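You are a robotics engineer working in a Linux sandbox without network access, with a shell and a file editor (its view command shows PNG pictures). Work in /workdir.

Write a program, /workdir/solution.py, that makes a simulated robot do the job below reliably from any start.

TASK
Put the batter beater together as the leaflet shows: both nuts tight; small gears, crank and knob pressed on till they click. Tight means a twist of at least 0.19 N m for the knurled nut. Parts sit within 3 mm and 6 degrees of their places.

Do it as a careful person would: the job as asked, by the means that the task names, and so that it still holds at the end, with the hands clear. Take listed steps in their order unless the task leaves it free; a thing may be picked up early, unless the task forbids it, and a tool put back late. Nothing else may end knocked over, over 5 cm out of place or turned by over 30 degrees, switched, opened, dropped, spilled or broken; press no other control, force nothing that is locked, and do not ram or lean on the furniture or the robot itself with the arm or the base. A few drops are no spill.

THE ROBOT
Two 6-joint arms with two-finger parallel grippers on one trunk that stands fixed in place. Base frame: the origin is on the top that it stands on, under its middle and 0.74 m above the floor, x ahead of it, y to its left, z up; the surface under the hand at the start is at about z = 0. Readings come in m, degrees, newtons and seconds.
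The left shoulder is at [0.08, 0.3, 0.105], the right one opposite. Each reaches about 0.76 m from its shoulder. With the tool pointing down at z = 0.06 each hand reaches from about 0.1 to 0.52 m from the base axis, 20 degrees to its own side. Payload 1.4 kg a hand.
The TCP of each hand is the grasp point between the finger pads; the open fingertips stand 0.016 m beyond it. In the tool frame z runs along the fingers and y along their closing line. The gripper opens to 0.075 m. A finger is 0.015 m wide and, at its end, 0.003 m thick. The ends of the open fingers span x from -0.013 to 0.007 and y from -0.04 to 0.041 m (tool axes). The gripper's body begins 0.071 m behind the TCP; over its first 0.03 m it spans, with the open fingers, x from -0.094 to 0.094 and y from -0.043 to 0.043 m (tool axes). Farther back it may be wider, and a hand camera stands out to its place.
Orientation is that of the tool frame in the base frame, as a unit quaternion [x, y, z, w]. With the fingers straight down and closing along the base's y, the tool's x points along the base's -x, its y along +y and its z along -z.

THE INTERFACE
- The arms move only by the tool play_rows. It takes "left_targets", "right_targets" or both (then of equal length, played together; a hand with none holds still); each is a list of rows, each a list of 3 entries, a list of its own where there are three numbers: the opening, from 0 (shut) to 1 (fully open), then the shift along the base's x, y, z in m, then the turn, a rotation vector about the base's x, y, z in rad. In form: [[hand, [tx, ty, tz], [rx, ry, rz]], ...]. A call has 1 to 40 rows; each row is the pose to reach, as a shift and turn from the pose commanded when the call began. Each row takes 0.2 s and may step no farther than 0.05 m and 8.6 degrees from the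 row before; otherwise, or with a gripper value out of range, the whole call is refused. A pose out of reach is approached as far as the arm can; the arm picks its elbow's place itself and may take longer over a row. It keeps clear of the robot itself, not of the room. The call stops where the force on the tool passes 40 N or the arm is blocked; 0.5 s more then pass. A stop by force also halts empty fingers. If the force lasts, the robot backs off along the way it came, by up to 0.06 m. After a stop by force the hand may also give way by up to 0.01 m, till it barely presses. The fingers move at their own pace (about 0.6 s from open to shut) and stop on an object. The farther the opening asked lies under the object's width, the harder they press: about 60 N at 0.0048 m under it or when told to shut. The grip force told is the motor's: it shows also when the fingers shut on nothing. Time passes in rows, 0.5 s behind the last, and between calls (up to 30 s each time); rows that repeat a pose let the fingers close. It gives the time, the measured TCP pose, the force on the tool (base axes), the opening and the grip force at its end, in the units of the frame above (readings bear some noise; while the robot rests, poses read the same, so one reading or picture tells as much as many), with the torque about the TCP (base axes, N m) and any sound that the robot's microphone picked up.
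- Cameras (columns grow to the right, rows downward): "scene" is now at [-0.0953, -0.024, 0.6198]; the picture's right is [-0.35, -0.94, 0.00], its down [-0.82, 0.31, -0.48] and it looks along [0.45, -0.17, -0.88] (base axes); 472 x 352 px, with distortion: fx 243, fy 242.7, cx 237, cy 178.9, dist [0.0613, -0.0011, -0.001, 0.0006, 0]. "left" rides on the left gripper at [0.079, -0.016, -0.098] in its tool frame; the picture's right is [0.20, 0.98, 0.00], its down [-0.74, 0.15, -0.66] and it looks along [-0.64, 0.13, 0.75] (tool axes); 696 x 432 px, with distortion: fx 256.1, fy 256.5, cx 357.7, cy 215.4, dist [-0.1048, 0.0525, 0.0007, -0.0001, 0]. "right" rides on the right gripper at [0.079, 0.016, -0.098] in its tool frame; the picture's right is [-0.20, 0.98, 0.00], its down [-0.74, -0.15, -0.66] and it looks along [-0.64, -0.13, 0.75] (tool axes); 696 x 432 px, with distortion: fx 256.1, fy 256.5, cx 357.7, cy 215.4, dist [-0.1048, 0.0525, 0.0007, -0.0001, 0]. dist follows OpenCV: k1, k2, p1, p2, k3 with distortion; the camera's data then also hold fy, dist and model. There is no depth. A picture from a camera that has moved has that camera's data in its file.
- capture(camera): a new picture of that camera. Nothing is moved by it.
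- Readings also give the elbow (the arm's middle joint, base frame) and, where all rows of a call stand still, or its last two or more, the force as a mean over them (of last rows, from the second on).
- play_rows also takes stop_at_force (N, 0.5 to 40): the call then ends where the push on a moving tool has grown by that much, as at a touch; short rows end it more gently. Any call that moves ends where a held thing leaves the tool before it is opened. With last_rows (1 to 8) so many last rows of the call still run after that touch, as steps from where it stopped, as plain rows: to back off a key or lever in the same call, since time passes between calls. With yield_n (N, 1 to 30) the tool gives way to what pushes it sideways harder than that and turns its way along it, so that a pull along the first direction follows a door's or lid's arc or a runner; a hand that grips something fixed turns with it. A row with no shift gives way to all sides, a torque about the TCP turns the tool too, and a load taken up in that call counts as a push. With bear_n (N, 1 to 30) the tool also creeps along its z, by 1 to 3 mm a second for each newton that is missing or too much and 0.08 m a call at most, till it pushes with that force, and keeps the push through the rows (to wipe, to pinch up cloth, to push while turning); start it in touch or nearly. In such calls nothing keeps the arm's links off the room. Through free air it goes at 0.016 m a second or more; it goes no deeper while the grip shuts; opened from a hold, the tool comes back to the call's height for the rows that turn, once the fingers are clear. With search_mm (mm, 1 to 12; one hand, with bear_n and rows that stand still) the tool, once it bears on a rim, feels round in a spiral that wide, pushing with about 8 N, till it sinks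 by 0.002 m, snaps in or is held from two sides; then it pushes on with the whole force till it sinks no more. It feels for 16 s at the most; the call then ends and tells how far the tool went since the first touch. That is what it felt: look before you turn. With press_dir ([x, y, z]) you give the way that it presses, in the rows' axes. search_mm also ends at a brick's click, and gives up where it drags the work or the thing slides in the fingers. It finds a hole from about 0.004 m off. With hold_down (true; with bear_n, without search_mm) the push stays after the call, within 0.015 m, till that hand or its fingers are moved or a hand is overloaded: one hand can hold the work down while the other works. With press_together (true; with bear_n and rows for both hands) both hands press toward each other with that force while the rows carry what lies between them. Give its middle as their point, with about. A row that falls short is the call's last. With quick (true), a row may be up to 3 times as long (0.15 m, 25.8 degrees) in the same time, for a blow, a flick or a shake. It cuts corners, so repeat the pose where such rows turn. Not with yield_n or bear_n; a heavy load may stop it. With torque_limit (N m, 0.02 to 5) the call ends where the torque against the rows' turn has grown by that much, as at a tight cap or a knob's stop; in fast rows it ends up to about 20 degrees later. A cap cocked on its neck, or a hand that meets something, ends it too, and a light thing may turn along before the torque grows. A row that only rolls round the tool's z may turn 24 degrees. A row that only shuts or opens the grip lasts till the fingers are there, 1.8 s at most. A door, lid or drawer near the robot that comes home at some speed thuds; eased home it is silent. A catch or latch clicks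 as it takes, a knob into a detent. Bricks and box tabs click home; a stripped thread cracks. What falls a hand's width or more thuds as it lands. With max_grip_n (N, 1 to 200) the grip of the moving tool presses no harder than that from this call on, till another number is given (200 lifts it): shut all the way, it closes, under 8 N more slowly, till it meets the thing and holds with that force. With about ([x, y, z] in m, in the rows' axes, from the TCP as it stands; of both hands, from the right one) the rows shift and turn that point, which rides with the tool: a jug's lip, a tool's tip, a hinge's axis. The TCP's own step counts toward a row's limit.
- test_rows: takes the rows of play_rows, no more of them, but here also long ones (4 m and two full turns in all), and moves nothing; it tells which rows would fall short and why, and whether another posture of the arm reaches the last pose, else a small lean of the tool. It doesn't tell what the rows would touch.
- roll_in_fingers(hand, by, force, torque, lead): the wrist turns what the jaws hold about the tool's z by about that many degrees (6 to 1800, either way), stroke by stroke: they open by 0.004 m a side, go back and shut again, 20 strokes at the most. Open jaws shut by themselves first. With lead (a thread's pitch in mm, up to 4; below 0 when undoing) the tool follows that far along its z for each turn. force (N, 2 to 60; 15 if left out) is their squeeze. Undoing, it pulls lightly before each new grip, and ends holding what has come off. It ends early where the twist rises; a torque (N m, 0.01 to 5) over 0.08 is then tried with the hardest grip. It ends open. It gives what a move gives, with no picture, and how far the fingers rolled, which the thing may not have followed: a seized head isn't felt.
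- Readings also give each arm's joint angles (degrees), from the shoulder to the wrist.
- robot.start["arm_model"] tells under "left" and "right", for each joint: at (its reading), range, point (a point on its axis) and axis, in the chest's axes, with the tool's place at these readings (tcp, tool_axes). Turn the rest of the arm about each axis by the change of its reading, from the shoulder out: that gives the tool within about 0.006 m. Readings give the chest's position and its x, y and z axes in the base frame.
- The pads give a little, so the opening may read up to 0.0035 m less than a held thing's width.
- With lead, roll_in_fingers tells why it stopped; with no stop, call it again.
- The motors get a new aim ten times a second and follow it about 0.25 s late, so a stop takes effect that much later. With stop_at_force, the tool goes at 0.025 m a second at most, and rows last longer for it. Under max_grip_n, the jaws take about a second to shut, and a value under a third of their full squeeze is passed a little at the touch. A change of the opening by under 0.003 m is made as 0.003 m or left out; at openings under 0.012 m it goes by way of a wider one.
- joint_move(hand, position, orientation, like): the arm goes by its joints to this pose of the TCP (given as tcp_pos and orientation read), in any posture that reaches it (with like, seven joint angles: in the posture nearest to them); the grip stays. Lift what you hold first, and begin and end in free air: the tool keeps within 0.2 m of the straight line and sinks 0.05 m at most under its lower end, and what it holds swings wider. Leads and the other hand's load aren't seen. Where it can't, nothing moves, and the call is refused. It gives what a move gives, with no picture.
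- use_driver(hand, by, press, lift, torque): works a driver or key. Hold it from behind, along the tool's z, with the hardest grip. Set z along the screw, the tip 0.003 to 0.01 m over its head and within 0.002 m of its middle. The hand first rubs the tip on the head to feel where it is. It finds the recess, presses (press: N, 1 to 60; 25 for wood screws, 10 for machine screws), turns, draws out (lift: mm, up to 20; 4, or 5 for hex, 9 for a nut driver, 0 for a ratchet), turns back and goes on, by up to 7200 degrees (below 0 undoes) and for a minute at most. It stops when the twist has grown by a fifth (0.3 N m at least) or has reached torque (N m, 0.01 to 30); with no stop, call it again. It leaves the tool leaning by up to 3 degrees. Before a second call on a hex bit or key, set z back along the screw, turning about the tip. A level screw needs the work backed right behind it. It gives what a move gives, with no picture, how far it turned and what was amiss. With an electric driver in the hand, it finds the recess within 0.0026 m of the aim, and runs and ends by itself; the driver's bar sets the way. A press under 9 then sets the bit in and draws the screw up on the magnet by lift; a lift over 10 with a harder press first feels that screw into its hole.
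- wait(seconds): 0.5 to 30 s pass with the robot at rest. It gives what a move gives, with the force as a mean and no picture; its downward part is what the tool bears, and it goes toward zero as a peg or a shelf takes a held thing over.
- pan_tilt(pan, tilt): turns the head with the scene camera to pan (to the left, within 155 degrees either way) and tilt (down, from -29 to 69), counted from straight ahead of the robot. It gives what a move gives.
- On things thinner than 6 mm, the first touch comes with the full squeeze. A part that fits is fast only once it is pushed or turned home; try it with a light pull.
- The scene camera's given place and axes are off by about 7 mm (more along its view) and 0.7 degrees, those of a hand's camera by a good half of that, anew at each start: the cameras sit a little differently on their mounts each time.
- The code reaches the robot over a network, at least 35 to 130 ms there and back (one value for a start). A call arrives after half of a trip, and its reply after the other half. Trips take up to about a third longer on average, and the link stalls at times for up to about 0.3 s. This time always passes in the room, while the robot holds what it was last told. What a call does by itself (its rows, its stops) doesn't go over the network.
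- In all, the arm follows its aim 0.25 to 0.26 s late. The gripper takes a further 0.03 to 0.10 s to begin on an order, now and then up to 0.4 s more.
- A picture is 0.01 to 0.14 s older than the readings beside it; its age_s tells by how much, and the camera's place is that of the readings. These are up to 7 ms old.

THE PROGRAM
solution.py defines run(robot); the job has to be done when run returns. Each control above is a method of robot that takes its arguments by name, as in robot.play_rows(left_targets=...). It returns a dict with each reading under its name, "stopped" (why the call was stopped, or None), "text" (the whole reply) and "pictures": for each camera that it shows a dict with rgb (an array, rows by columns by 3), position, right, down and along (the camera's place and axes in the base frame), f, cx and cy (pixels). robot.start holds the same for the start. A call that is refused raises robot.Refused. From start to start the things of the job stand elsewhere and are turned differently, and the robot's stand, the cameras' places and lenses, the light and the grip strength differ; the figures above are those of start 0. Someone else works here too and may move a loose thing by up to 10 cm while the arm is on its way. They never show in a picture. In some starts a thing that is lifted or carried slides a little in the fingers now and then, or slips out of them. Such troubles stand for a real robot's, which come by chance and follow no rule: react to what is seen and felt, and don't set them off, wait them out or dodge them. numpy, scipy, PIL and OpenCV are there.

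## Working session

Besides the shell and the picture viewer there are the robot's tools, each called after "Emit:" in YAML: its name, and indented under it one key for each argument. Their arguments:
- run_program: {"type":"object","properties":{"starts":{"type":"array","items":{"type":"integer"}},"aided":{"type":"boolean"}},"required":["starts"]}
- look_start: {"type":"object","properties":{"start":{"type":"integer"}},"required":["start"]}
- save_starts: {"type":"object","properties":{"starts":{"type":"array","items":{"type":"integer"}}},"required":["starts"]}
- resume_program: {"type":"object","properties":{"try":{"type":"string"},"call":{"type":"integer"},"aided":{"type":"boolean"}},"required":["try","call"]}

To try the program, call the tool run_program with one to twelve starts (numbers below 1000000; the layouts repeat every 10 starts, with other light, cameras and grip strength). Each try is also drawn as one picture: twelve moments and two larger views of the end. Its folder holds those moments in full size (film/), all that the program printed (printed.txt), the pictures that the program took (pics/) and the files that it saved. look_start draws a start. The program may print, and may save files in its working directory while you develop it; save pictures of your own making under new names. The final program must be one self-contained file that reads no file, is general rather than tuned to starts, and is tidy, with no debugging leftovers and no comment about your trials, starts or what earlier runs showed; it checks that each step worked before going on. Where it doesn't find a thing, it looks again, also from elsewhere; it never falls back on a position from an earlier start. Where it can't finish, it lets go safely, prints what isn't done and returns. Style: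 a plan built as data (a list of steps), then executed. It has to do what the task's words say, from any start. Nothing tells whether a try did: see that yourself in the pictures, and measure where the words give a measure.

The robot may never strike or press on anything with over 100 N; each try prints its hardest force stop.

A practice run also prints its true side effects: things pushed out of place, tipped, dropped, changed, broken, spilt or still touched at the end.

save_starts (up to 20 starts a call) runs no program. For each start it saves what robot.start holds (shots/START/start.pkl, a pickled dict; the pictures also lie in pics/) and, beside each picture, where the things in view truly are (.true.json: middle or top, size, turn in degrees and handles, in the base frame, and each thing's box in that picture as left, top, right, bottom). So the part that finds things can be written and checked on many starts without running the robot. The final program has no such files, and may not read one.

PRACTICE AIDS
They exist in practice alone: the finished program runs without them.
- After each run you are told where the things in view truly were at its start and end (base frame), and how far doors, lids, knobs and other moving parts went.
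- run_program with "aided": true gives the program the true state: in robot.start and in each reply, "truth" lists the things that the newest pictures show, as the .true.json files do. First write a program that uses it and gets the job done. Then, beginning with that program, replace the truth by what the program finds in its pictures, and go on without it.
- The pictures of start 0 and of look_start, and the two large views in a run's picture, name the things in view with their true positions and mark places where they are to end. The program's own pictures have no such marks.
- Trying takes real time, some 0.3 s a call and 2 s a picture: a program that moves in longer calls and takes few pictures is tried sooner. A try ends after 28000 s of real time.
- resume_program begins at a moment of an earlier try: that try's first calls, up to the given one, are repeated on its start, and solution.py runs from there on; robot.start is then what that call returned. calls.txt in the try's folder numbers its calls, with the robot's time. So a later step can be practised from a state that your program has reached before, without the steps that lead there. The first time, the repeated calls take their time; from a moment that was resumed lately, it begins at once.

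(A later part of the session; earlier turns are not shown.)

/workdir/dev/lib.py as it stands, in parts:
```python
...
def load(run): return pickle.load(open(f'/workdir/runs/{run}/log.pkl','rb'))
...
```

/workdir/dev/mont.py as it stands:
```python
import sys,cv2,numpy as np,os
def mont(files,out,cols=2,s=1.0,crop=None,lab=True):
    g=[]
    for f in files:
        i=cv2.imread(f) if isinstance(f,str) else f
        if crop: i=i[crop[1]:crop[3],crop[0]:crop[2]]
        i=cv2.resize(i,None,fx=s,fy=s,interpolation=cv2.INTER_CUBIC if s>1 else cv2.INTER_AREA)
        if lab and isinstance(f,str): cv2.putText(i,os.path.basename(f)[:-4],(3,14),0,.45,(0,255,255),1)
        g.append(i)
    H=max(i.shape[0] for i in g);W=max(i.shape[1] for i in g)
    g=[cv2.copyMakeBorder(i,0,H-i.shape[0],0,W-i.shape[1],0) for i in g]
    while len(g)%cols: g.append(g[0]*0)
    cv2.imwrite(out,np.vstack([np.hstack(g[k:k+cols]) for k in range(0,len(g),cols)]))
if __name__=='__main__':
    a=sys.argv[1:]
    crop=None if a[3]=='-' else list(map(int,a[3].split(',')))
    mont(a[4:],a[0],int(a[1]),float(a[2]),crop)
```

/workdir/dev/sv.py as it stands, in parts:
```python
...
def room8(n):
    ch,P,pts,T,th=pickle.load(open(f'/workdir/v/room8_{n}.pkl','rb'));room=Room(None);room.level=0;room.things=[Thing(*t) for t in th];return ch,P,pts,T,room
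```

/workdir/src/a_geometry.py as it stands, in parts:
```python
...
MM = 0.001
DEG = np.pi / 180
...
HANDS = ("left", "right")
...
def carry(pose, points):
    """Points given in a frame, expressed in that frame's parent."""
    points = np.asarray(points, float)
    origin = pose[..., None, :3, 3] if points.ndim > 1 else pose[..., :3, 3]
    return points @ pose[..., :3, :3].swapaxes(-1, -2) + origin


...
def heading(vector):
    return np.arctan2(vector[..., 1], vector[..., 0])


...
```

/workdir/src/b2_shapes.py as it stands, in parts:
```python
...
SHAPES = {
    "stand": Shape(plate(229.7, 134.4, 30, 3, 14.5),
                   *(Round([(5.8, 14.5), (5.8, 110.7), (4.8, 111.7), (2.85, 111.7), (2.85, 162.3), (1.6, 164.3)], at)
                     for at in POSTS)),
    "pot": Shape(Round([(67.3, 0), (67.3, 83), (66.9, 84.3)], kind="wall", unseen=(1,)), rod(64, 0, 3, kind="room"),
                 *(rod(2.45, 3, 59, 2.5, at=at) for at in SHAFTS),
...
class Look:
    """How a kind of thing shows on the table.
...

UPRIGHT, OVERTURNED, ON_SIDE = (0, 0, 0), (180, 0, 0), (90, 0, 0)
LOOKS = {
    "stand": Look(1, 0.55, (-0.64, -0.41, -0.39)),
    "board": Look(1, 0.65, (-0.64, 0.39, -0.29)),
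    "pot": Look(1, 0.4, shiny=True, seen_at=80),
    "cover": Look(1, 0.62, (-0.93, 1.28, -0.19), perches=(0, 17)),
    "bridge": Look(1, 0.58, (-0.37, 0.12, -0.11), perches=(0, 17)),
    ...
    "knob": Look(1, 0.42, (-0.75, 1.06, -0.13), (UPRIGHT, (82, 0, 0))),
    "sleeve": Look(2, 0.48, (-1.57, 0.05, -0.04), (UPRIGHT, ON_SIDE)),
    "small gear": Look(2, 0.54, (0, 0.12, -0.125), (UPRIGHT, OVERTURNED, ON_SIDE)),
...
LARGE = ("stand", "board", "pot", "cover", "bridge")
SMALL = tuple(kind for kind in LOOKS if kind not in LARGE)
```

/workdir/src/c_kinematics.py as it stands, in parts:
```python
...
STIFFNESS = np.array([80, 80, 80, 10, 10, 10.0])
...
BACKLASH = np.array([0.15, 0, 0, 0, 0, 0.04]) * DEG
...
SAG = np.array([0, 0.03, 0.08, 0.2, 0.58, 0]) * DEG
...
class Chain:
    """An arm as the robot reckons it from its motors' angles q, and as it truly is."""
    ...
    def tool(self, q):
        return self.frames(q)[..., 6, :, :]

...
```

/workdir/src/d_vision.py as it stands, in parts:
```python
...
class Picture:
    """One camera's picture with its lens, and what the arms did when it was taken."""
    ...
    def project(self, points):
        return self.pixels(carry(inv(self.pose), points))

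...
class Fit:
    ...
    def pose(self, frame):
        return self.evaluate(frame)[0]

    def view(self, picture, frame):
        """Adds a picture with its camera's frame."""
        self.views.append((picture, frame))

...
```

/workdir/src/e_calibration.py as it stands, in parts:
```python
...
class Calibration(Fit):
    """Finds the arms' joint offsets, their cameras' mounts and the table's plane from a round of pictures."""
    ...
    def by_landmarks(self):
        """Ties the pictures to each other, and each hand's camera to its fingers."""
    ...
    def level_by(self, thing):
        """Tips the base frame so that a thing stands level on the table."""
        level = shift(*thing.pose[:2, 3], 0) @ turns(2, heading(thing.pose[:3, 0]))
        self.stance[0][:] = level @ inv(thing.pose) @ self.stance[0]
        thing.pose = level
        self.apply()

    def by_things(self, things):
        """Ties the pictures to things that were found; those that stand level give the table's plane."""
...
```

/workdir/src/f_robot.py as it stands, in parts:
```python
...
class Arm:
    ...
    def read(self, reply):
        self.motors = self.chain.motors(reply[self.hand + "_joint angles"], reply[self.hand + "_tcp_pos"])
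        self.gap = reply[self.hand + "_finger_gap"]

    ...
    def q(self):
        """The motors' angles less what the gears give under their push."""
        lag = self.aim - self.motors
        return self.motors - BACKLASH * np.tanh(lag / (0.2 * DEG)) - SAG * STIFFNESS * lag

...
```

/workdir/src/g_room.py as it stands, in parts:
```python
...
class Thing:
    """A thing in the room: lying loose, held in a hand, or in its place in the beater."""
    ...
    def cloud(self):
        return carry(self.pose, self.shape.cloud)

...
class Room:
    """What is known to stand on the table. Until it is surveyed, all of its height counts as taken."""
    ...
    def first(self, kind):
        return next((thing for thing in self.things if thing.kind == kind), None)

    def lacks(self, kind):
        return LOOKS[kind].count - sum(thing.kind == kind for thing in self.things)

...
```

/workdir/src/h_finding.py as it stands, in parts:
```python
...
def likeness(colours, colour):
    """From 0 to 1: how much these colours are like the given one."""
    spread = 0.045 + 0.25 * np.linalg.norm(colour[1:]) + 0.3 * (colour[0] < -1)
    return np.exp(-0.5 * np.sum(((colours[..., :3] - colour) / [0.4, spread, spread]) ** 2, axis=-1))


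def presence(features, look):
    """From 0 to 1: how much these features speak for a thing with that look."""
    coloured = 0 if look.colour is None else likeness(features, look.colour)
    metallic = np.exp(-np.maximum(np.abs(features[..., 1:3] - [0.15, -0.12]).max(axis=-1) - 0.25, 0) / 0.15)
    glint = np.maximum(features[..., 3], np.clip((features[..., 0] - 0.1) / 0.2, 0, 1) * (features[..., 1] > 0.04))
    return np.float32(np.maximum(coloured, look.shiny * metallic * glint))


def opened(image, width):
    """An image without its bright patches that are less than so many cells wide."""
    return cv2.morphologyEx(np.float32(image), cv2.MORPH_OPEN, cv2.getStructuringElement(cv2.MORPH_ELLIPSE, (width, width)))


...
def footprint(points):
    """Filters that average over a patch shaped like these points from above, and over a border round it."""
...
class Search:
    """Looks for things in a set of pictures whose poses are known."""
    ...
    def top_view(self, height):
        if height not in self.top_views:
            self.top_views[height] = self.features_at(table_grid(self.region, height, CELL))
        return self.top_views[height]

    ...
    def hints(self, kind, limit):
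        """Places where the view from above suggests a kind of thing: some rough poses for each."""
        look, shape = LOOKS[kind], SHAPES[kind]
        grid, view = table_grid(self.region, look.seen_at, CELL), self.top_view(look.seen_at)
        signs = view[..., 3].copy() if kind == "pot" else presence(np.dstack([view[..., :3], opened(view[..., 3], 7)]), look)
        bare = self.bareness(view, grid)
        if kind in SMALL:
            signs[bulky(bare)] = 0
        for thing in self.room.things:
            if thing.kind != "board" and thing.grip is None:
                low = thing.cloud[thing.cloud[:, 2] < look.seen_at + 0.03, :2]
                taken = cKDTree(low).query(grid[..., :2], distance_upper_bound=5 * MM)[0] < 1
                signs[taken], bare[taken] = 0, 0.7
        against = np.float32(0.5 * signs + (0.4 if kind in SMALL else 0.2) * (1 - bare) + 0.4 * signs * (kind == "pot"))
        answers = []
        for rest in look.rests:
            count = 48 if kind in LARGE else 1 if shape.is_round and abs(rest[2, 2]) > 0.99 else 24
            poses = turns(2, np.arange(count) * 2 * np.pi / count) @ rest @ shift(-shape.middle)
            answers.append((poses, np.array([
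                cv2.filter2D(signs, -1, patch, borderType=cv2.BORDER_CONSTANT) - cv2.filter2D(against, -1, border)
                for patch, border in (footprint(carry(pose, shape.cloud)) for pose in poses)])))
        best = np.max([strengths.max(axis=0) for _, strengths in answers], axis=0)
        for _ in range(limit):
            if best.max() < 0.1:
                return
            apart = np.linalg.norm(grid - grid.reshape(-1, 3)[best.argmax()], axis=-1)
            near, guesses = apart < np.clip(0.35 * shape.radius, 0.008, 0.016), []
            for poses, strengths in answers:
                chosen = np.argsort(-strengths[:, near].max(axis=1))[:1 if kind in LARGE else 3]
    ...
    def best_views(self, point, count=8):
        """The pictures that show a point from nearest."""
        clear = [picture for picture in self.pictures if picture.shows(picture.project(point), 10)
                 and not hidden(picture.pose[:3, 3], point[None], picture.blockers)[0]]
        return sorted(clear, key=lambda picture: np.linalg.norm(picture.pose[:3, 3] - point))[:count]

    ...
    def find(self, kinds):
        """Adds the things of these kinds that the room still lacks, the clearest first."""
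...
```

```bash
cd /workdir; grep -E "MISS|height|IN|Trou|Err" runs/017_start1/log.txt | cut -c1-150
```

```text
[451 t936 r729] MISS 1.1
[452 t938 r731]   height 21.9 of 23.8 [-0.3  2.2 21.8] [-0.1 -0.  -0.1]
[453 t942 r738]   height 17.5 of 23.8 [-0.2  1.3 17.5] [0.1 0.  0.1]
[455 t942 r741] IN, seen
[455 t942 r741]   height 17.2 of 23.8 [-0.6  1.7 17. ] [ 0.4 -0.1  0.9]
[463 t956 r765] MISS 0.8
[464 t958 r768]   height 21.7 of 23.8 [ 0.9  0.9 21.7] [ 0.4 -0.  -0.1]
[465 t962 r775]   height 16.6 of 23.8 [-0.5  1.5 16.4] [ 0.1 -0.1  0.3]
[467 t962 r778] IN, seen
[467 t962 r778]   height 15.8 of 23.8 [-1.4  1.7 15.5] [ 0.  -0.2  0.8]
[476 t979 r804] MISS 1.1
[477 t982 r807]   height 23.3 of 23.8 [ 1.5 -0.1 23. ] [ 0.3 -0.2 -0.2]
[478 t985 r813]   height 15.7 of 23.8 [ 0.2  0.4 15.6] [0.2 0.  0. ]
[480 t985 r816] IN, seen
[480 t985 r816]   height 15.2 of 23.8 [-1.   2.4 15. ] [0.3 0.1 0.4]
[489 t1003 r839] MISS 0.9
[490 t1006 r842]   height 21.2 of 23.8 [ 0.7  1.3 20.9] [-0.1  0.2  0.3]
[491 t1009 r847]   height 15.7 of 23.8 [-0.4  2.  15.4] [0.2 0.1 0.1]
[493 t1009 r850] IN, seen
[493 t1009 r850]   height 15.0 of 23.8 [-1.3  1.9 14.8] [0.3 0.1 0.9]
[502 t1026 r873] MISS 1.2
[503 t1029 r876]   height 23.0 of 23.8 [ 2.   0.1 22.8] [-0.  -0.1 -0.1]
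[504 t1033 r882]   height 15.2 of 23.8 [ 0.3  1.1 14.8] [0.1 0.2 0.1]
[506 t1033 r885] IN, seen
[506 t1033 r885]   height 14.5 of 23.8 [-1.1  1.5 14.5] [ 0.2 -0.   0.9]
```

```bash
cd /workdir; df -h . | tail -1; cat dev/sv.py dev/det1.py; ls runs/015_start2/pics | head -5; cat runs/015_start2/pics/$(ls runs/015_start2/pics | grep json | sed -n 4p) | tr -d ' \n' | cut -c1-500; head -5 runs/015_start2/log.txt; sed -n 1,12p dev/lib.py
```

```text
/dev/vda        252G  3.8G   78G   5% /
exec(open('/workdir/dev/lib.py').read())
def survey(n,run='008'):
    D,T=pickle.load(open(f'/workdir/runs/{run}_start{n}/survey.pkl','rb'));P=[]
    for d in D:
        p=Picture.__new__(Picture);p.__dict__.update(d);p.features=None;p.joints={h:q-BACKLASH*np.tanh(p.lags[h]/(.1*DEG)) if hasattr(p,'lags') else q for h,q in p.joints.items()};p.blockers=np.zeros((0,FACES,4));P.append(p)
    return P,T
def bgr(p,flip=True):
    i=np.ascontiguousarray(p.rgb[...,::-1]);return np.ascontiguousarray(i[::-1,::-1]) if flip and p.camera!='scene' else i
def cal(n): return pickle.load(open(f'/workdir/v/cal8_{n}.pkl','rb'))
def room8(n):
    ch,P,pts,T,th=pickle.load(open(f'/workdir/v/room8_{n}.pkl','rb'));room=Room(None);room.level=0;room.things=[Thing(*t) for t in th];return ch,P,pts,T,room
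exec(open('/workdir/dev/sv.py').read())
def gauge2d(room,T):
    A=[];B=[]
    for th in room.things:
        c=[np.array(t['centre']) for t in T if NAMES.get(t['name'])==th.kind]
        if c:
            c=min(c,key=lambda c:np.linalg.norm(c-th.middle))
            if np.linalg.norm(c-th.middle)<.04 and abs(th.pose[2,2])>.999:A.append(th.middle[:2]);B.append(c[:2])
    A=np.array(A)@[1,1j];B=np.array(B)@[1,1j];r=np.sum((A-A.mean())*np.conj(B-B.mean()));r/=abs(r);t=A.mean()-r*B.mean()
    return shift(t.real,t.imag,0)@turns(2,np.angle(r)),np.abs(A-r*B-t)
def report(room,T,log):
    G,res=gauge2d(room,T)
    TT=[(NAMES.get(t['name'],t['name'].split()[-1]),carry(G,t['centre']),t) for t in T];good=[];bad=[];rej=[]
    for m,th in sorted(log,key=lambda e:-e[0]):
        c=th.middle;near=min(TT,key=lambda t:np.linalg.norm((t[1]-c)[:2]));d=np.linalg.norm((near[1]-c)[:2]);ok=near[0]==th.kind and d<.006
        tl=np.arccos(min(1,th.pose[2,2]))/DEG;ok=ok and abs(tl-near[2]['tilt'])<7
        if th in room.things:(good if ok else bad).append(f"{th.kind[:3]} {m:.2f}"+('' if ok else f" ({near[0]} d{d*1e3:.0f} t{tl:.0f}/{near[2].get('tilt')})"))
        elif not ok:rej.append(f"{th.kind[:3]}@{near[0][:3] if d<.03 else '-'} {m:.2f}")
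    print(f' res {res.mean()*1e3:.1f}/{res.max()*1e3:.1f} ok',len(good),good[-3:],'BAD',bad,'lacks',[k for k in LOOKS if room.lacks(k)],'rej',rej[:3],flush=True)
if __name__=='__main__':
  for n in map(int,sys.argv[1:]):
    P,T=survey(n);ch={h:Chain(h) for h in HANDS};t0=time.time();log=[]
    room=Room(None);room.level=0
    C=Calibration(ch,P);C.by_landmarks()
    S=Search(room,P);S.find(['stand']);log+=S.log;C.level_by(room.first('stand'))
    for kinds in (LARGE,SMALL,SMALL):
        if any(map(room.lacks,kinds)):
            S=Search(room,P);S.find(kinds);log+=S.log;C.by_things(room.things)
    print(n,f'{time.time()-t0:.0f}s',end='');report(room,T,log)
    pts=C.landmarks.points([p.pose for p in P])
    for p in P:p.slopes=p.grain=p.features=None
    pickle.dump((ch,P,pts,T,[(t.kind,t.pose) for t in room.things]),open(f'v/room8_{n}.pkl','wb'))
000_left.json
000_left.png
000_right.json
000_right.png
000_scene.json
{"position":[0.4465,0.084,0.3813],"right":[0.659,-0.7498,0.0582],"down":[-0.7104,-0.646,-0.2795],"along":[0.2472,0.1428,-0.9584],"f":256.1,"cx":357.7,"cy":215.4,"fy":256.5,"dist":[-0.1048,0.0525,0.0007,-0.0001,0],"model":"radial","age_s":0.049}
[52 t80 r146] SAVED survey
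[52 t80 r146] lacks ['pot']
[52 t80 r146] STEP pot
[52 t80 r146] Traceback (most recent call last):
  File "solution.py", line 2119, in run
import os,sys,glob,pickle,time,json
os.environ.setdefault('OMP_NUM_THREADS','1')
sys.path.insert(0,'/workdir/dev')
for _f in sorted(glob.glob('/workdir/src/*.py')):
    exec(compile(open(_f).read(),_f,'exec'))
from mont import mont
np.set_printoptions(precision=3,suppress=True,linewidth=170)
def load(run): return pickle.load(open(f'/workdir/runs/{run}/log.pkl','rb'))
def overlay(fit,picture,s=3,box=None,numbers=None,margin=25,flip=True,gam=.8,dots=True):
    views=fit.views;fit.views=[v for v in views if v[0] is picture]
    tr=list(fit.trace(range(len(fit.things)) if numbers is None else numbers));fit.views=views
    if not tr and box is None: return None
```

```bash
cd /workdir; ls runs/015_start2/pics | grep png | tr '\n' ' '; cat > dev/sv2.py <<'EOF'
# offline replay of a run's survey: sv2.py run_startN [kinds to debug]
exec(open('/workdir/dev/det1.py').read().split("if __name__")[0])
def run_pictures(run,upto=60):
    R=pickle.load(open(f'/workdir/runs/{run}/rec.pkl','rb'));P=[];ch={h:Chain(h) for h in HANDS};drift={}
    caps=[int(l.split()[0]) for l in open(f'/workdir/runs/{run}/calls.txt') if 'capture' in l]
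    files=sorted(f for f in glob.glob(f'/workdir/runs/{run}/pics/*.png') if '/000_' not in f)
    for c,f in zip(caps,files):
        if c>upto:break
        d=json.load(open(f[:-4]+'.json'));d['rgb']=cv2.imread(f)[...,::-1];cam=f.split('_')[-1][:-4];p=Picture(cam,d)
        for h in HANDS:
            r=[r for r in R if r[0]<=c and r[1]==h][-1];lag=r[4][-1]-r[6]
            p.joints[h]=r[6]-BACKLASH*np.tanh(lag/(.2*DEG))-SAG*STIFFNESS*lag;p.gaps[h]=r[7]
        if cam in HANDS:p.pose=ch[cam].tool(p.joints[cam])@ch[cam].mount
        P.append(p)
        if sum(q.camera=='scene' for q in P)==3:break
    return ch,P
_ex=Search.examine;LOGS=[]
def examine(self,kind,poses):
    m,p=_ex(self,kind,poses);LOGS.append((kind,round(m,2),(carry(p,SHAPES[kind].middle)*1e3).round().tolist(),round(heading(p[:3,0])/DEG),round(p[2,2],2)));return m,p
Search.examine=examine
if __name__=='__main__':
    ch,P=run_pictures(sys.argv[1]);room=Room(None);room.level=0
    C=Calibration(ch,P);C.by_landmarks();Search(room,P).find(['stand']);C.level_by(room.first('stand'))
    for kinds in (LARGE,SMALL,SMALL):
        if any(map(room.lacks,kinds)):
            Search(room,P).find(kinds);C.by_things(room.things)
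    print('lacks',[k for k in LOOKS if room.lacks(k)])
    for l in LOGS:
        if l[0] in sys.argv[2:] or (len(sys.argv)==2 and l[1]>.5):print(l)
    for p in P:p.slopes=p.grain=p.features=None
    pickle.dump((ch,P,[(t.kind,t.pose) for t in room.things]),open('/tmp/sv2.pkl','wb'))
EOF
time python3 dev/sv2.py 015_start2 pot
```

```text
000_left.png 000_right.png 000_scene.png 008_left.png 010_left.png 012_left.png 015_left.png 017_left.png 020_left.png 022_left.png 025_left.png 027_left.png 029_left.png 034_right.png 036_right.png 038_right.png 041_right.png 043_right.png 046_right.png 048_right.png 051_right.png 053_right.png 055_right.png 059_scene.png 061_scene.png 063_scene.png lacks ['pot']
('pot', np.float64(0.13), [291.0, 149.0, 47.0], 103, np.float64(1.0))
('pot', np.float64(0.31), [600.0, -297.0, 42.0], -87, np.float64(1.0))
('pot', np.float64(0.11), [233.0, 194.0, 43.0], 3, np.float64(1.0))
('pot', np.float64(0.11), [276.0, -650.0, 40.0], -142, np.float64(1.0))
('pot', np.float64(0.25), [400.0, -645.0, 36.0], -47, np.float64(1.0))
real	0m47.011s
user	0m46.403s
sys	0m0.947s
```

```bash
cd /workdir; cat > /tmp/a.py <<'EOF'
exec(open('/workdir/dev/lib.py').read())
ch,P,th=pickle.load(open('/tmp/sv2.pkl','rb'));room=Room(None);room.level=0;room.things=[Thing(*t) for t in th]
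S=Search(room,P,((0.1,0.0),(0.42,0.34)))
ims=[]
for h in (0.012,.08):
    v=S.top_view(h);ims+=[np.uint8(np.clip(v[...,3]*255,0,255)),np.uint8(np.clip(128+v[...,0]*80,0,255))]
a=cv2.cvtColor(cv2.resize(np.hstack([i[::-1,::-1] for i in ims]),None,fx=2,fy=2),cv2.COLOR_GRAY2BGR)
c=[]
for p in S.best_views(np.array([.245,.17,.08]),4):
    x,y=p.project(np.array([.245,.17,.06])).astype(int);i=np.pad(p.rgb[...,::-1],((170,170),(170,170),(0,0)))[y:y+340,x:x+340];c.append(i)
cv2.imwrite('/workdir/v/m.png',np.vstack([a,np.hstack(c)[:,:a.shape[1]]]))
EOF
python3 /tmp/a.py
```

```text
(no output)
```

View /workdir/v/m.png

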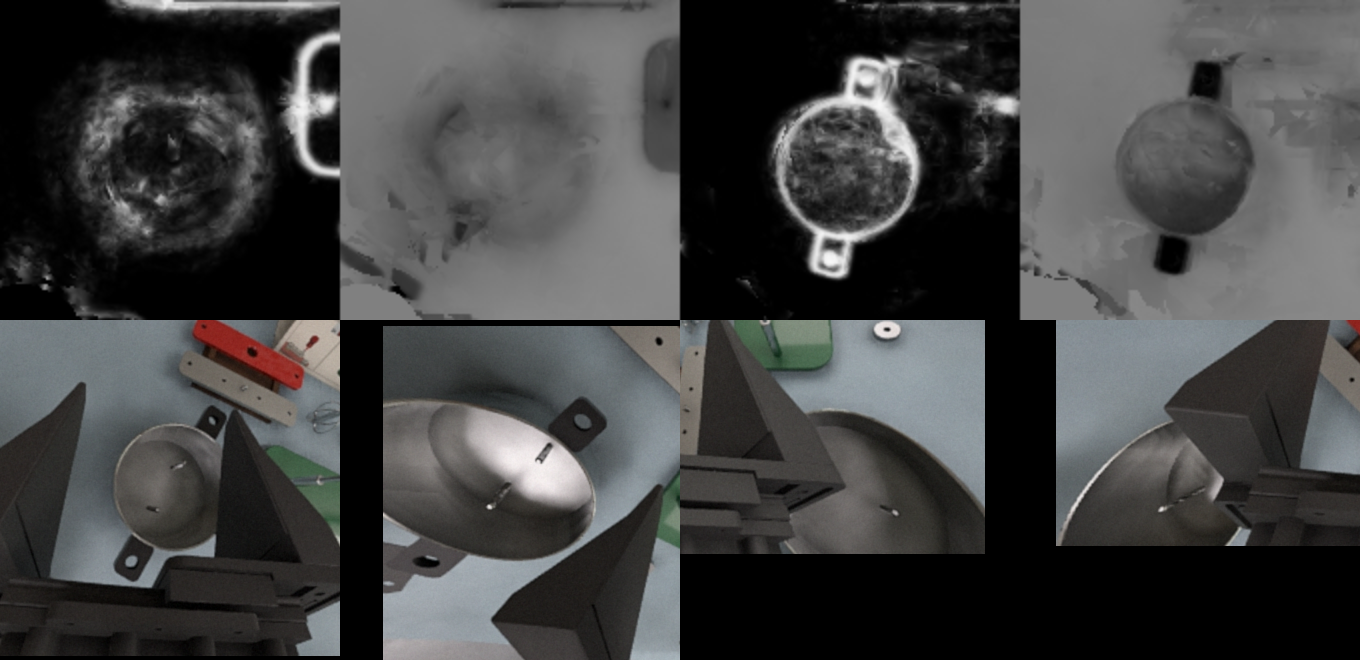

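```bash
cd /workdir; python3 - <<'EOF'
def sub(path, old, new):
    s=open(path).read(); assert s.count(old)==1,(path,old,s.count(old)); open(path,'w').write(s.replace(old,new))
h='src/h_finding.py'
sub(h,''' * (1 - bare) + 0.4 * signs * (kind == "pot"))
        answers = []''',''' * (1 - bare))
        answers, upper = [], shape.cloud[shape.cloud[:, 2] > look.seen_at - 15 * MM]''')
sub(h,'footprint(carry(pose, shape.cloud))','footprint(carry(pose, upper))')
EOF
cat > /tmp/a.py <<'EOF'
exec(open('/workdir/dev/sv.py').read())
def test(tag,P,things):
    room=Room(None);room.level=0;room.things=[t for t in things if t.kind in('stand','board')];pot=[t for t in things if t.kind=='pot']
    S=Search(room,P);out=[]
    for poses in S.hints('pot',3):
        m,p=S.examine('pot',poses);out.append((round(float(m),2),(poses[0][:2,3]*1e3).round().tolist(),(p[:2,3]*1e3).round().tolist()))
        if m>.8:break
    print(tag,out,[(t.pose[:2,3]*1e3).round() for t in pot],flush=True)
ch,P,th=pickle.load(open('/tmp/sv2.pkl','rb'));test('new',P,[Thing(*t) for t in th])
for n in range(10):
    ch,P,pts,T,room=room8(n);test(n,P,room.things)
EOF
python3 /tmp/a.py
```

```text
new [(1.04, [250.0, 172.0], [251.0, 170.0])] []
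0 [(1.1, [238.0, 104.0], [238.0, 103.0])] [array([238., 103.])]
1 [(1.18, [266.0, 234.0], [266.0, 233.0])] [array([266., 233.])]
2 [(1.08, [250.0, 172.0], [250.0, 170.0])] [array([251., 170.])]
3 [(0.98, [264.0, 278.0], [263.0, 278.0])] [array([263., 278.])]
4 [(1.11, [238.0, 448.0], [237.0, 447.0])] [array([237., 447.])]
5 [(1.1, [268.0, 250.0], [266.0, 249.0])] [array([266., 250.])]
6 [(1.04, [250.0, 202.0], [250.0, 201.0])] [array([250., 201.])]
7 [(0.18, [376.0, -112.0], [376.0, -114.0]), (0.26, [598.0, 196.0], [597.0, 199.0]), (0.27, [588.0, 34.0], [593.0, 37.0])] [array([302., 447.])]
8 [(0.32, [600.0, 288.0], [610.0, 286.0]), (0.23, [506.0, -384.0], [504.0, -388.0]), (0.74, [240.0, 486.0], [241.0, 486.0])] [array([241., 486.])]
9 [(0.97, [242.0, 392.0], [241.0, 390.0])] [array([241., 391.])]
```

```bash
cd /workdir; cat > /tmp/b.py <<'EOF'
exec(open('/workdir/dev/sv.py').read())
rows=[]
for n in (7,8,4):
    ch,P,pts,T,room=room8(n);c=room.first('pot').pose[:2,3]
    S=Search(room,P,(c-.15,c+.15));v=S.top_view(.08)
    rows+=[np.uint8(np.clip(v[...,3]*255,0,255))[:150,:150],np.uint8(np.clip(128+v[...,0]*60,0,255))[:150,:150]]
    print(n,len(S.best_views(np.r_[c,.08],20)),v[75,75],np.sort(v[...,0].ravel())[[50,200,400]])
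cv2.imwrite('/workdir/v/m.png',cv2.resize(np.hstack([i[::-1,::-1] for i in rows]),None,fx=1.5,fy=1.5))
EOF
python3 /tmp/b.py
```

```text
7 6 [-0.339  0.089 -0.076  0.045] [-1.675 -1.528 -1.14 ]
8 5 [-0.269  0.098 -0.048  0.019] [-1.71  -1.581 -1.382]
4 7 [-0.503  0.093 -0.062  0.299] [-1.606 -1.485 -1.324]
```

View /workdir/v/m.png

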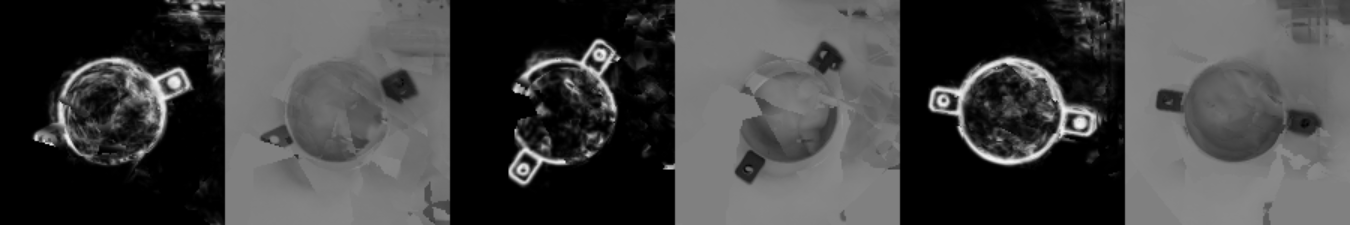

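```bash
cd /workdir; python3 - <<'EOF'
def sub(path, old, new):
    s=open(path).read(); assert s.count(old)==1,(path,old,s.count(old)); open(path,'w').write(s.replace(old,new))
h='src/h_finding.py'
sub(h,'''        signs = view[..., 3].copy() if kind == "pot" else presence(np.dstack([view[..., :3], opened(view[..., 3], 7)]), look)
''','''        signs = presence(np.dstack([view[..., :3], opened(view[..., 3], 7)]), look)
        if kind == "pot":
            signs = np.maximum(view[..., 3], likeness(view, BLACK))
''')
sub(h,'''        against = np.float32(0.5 * signs +''','''        against = np.float32((1 if kind == "pot" else 0.5) * signs +''')
sub('src/b2_shapes.py','''UPRIGHT, OVERTURNED, ON_SIDE =''','''BLACK = (-1.57, 0.05, -0.04)
UPRIGHT, OVERTURNED, ON_SIDE =''')
sub('src/b2_shapes.py','''Look(2, 0.48, (-1.57, 0.05, -0.04),''','''Look(2, 0.48, BLACK,''')
sub(h,'likeness(view, BLACK)','likeness(view, np.array(BLACK))')
EOF
sed -i "s/S.hints('pot',3)/S.hints('pot',8)/; s/m>.8/m>.7/" /tmp/a.py; python3 /tmp/a.py
```

```text
new [(1.04, [250.0, 172.0], [251.0, 170.0])] []
0 [(1.1, [238.0, 104.0], [238.0, 103.0])] [array([238., 103.])]
1 [(1.18, [266.0, 234.0], [266.0, 233.0])] [array([266., 233.])]
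2 [(1.08, [250.0, 172.0], [250.0, 170.0])] [array([251., 170.])]
3 [(0.98, [264.0, 278.0], [263.0, 278.0])] [array([263., 278.])]
4 [(1.11, [238.0, 448.0], [237.0, 447.0])] [array([237., 447.])]
5 [(1.1, [266.0, 250.0], [266.0, 249.0])] [array([266., 250.])]
6 [(1.04, [250.0, 202.0], [250.0, 201.0])] [array([250., 201.])]
7 [(0.81, [304.0, 446.0], [302.0, 447.0])] [array([302., 447.])]
8 [(0.74, [240.0, 484.0], [241.0, 486.0])] [array([241., 486.])]
9 [(0.97, [242.0, 390.0], [241.0, 390.0])] [array([241., 391.])]
```

```bash
cd /workdir; ls; wc -l src/*
```

```text
__pycache__
dev
pics
runs
shots
solution.py
src
start0
v
    92 src/a_geometry.py
   230 src/b1_solids.py
    77 src/b2_shapes.py
   144 src/c_kinematics.py
   249 src/d_vision.py
   139 src/e_calibration.py
   172 src/f_robot.py
   173 src/g_room.py
   222 src/h_finding.py
   188 src/i_planning.py
    69 src/j_looking.py
   236 src/k_job.py
    31 src/l_plan.py
  2022 total
```

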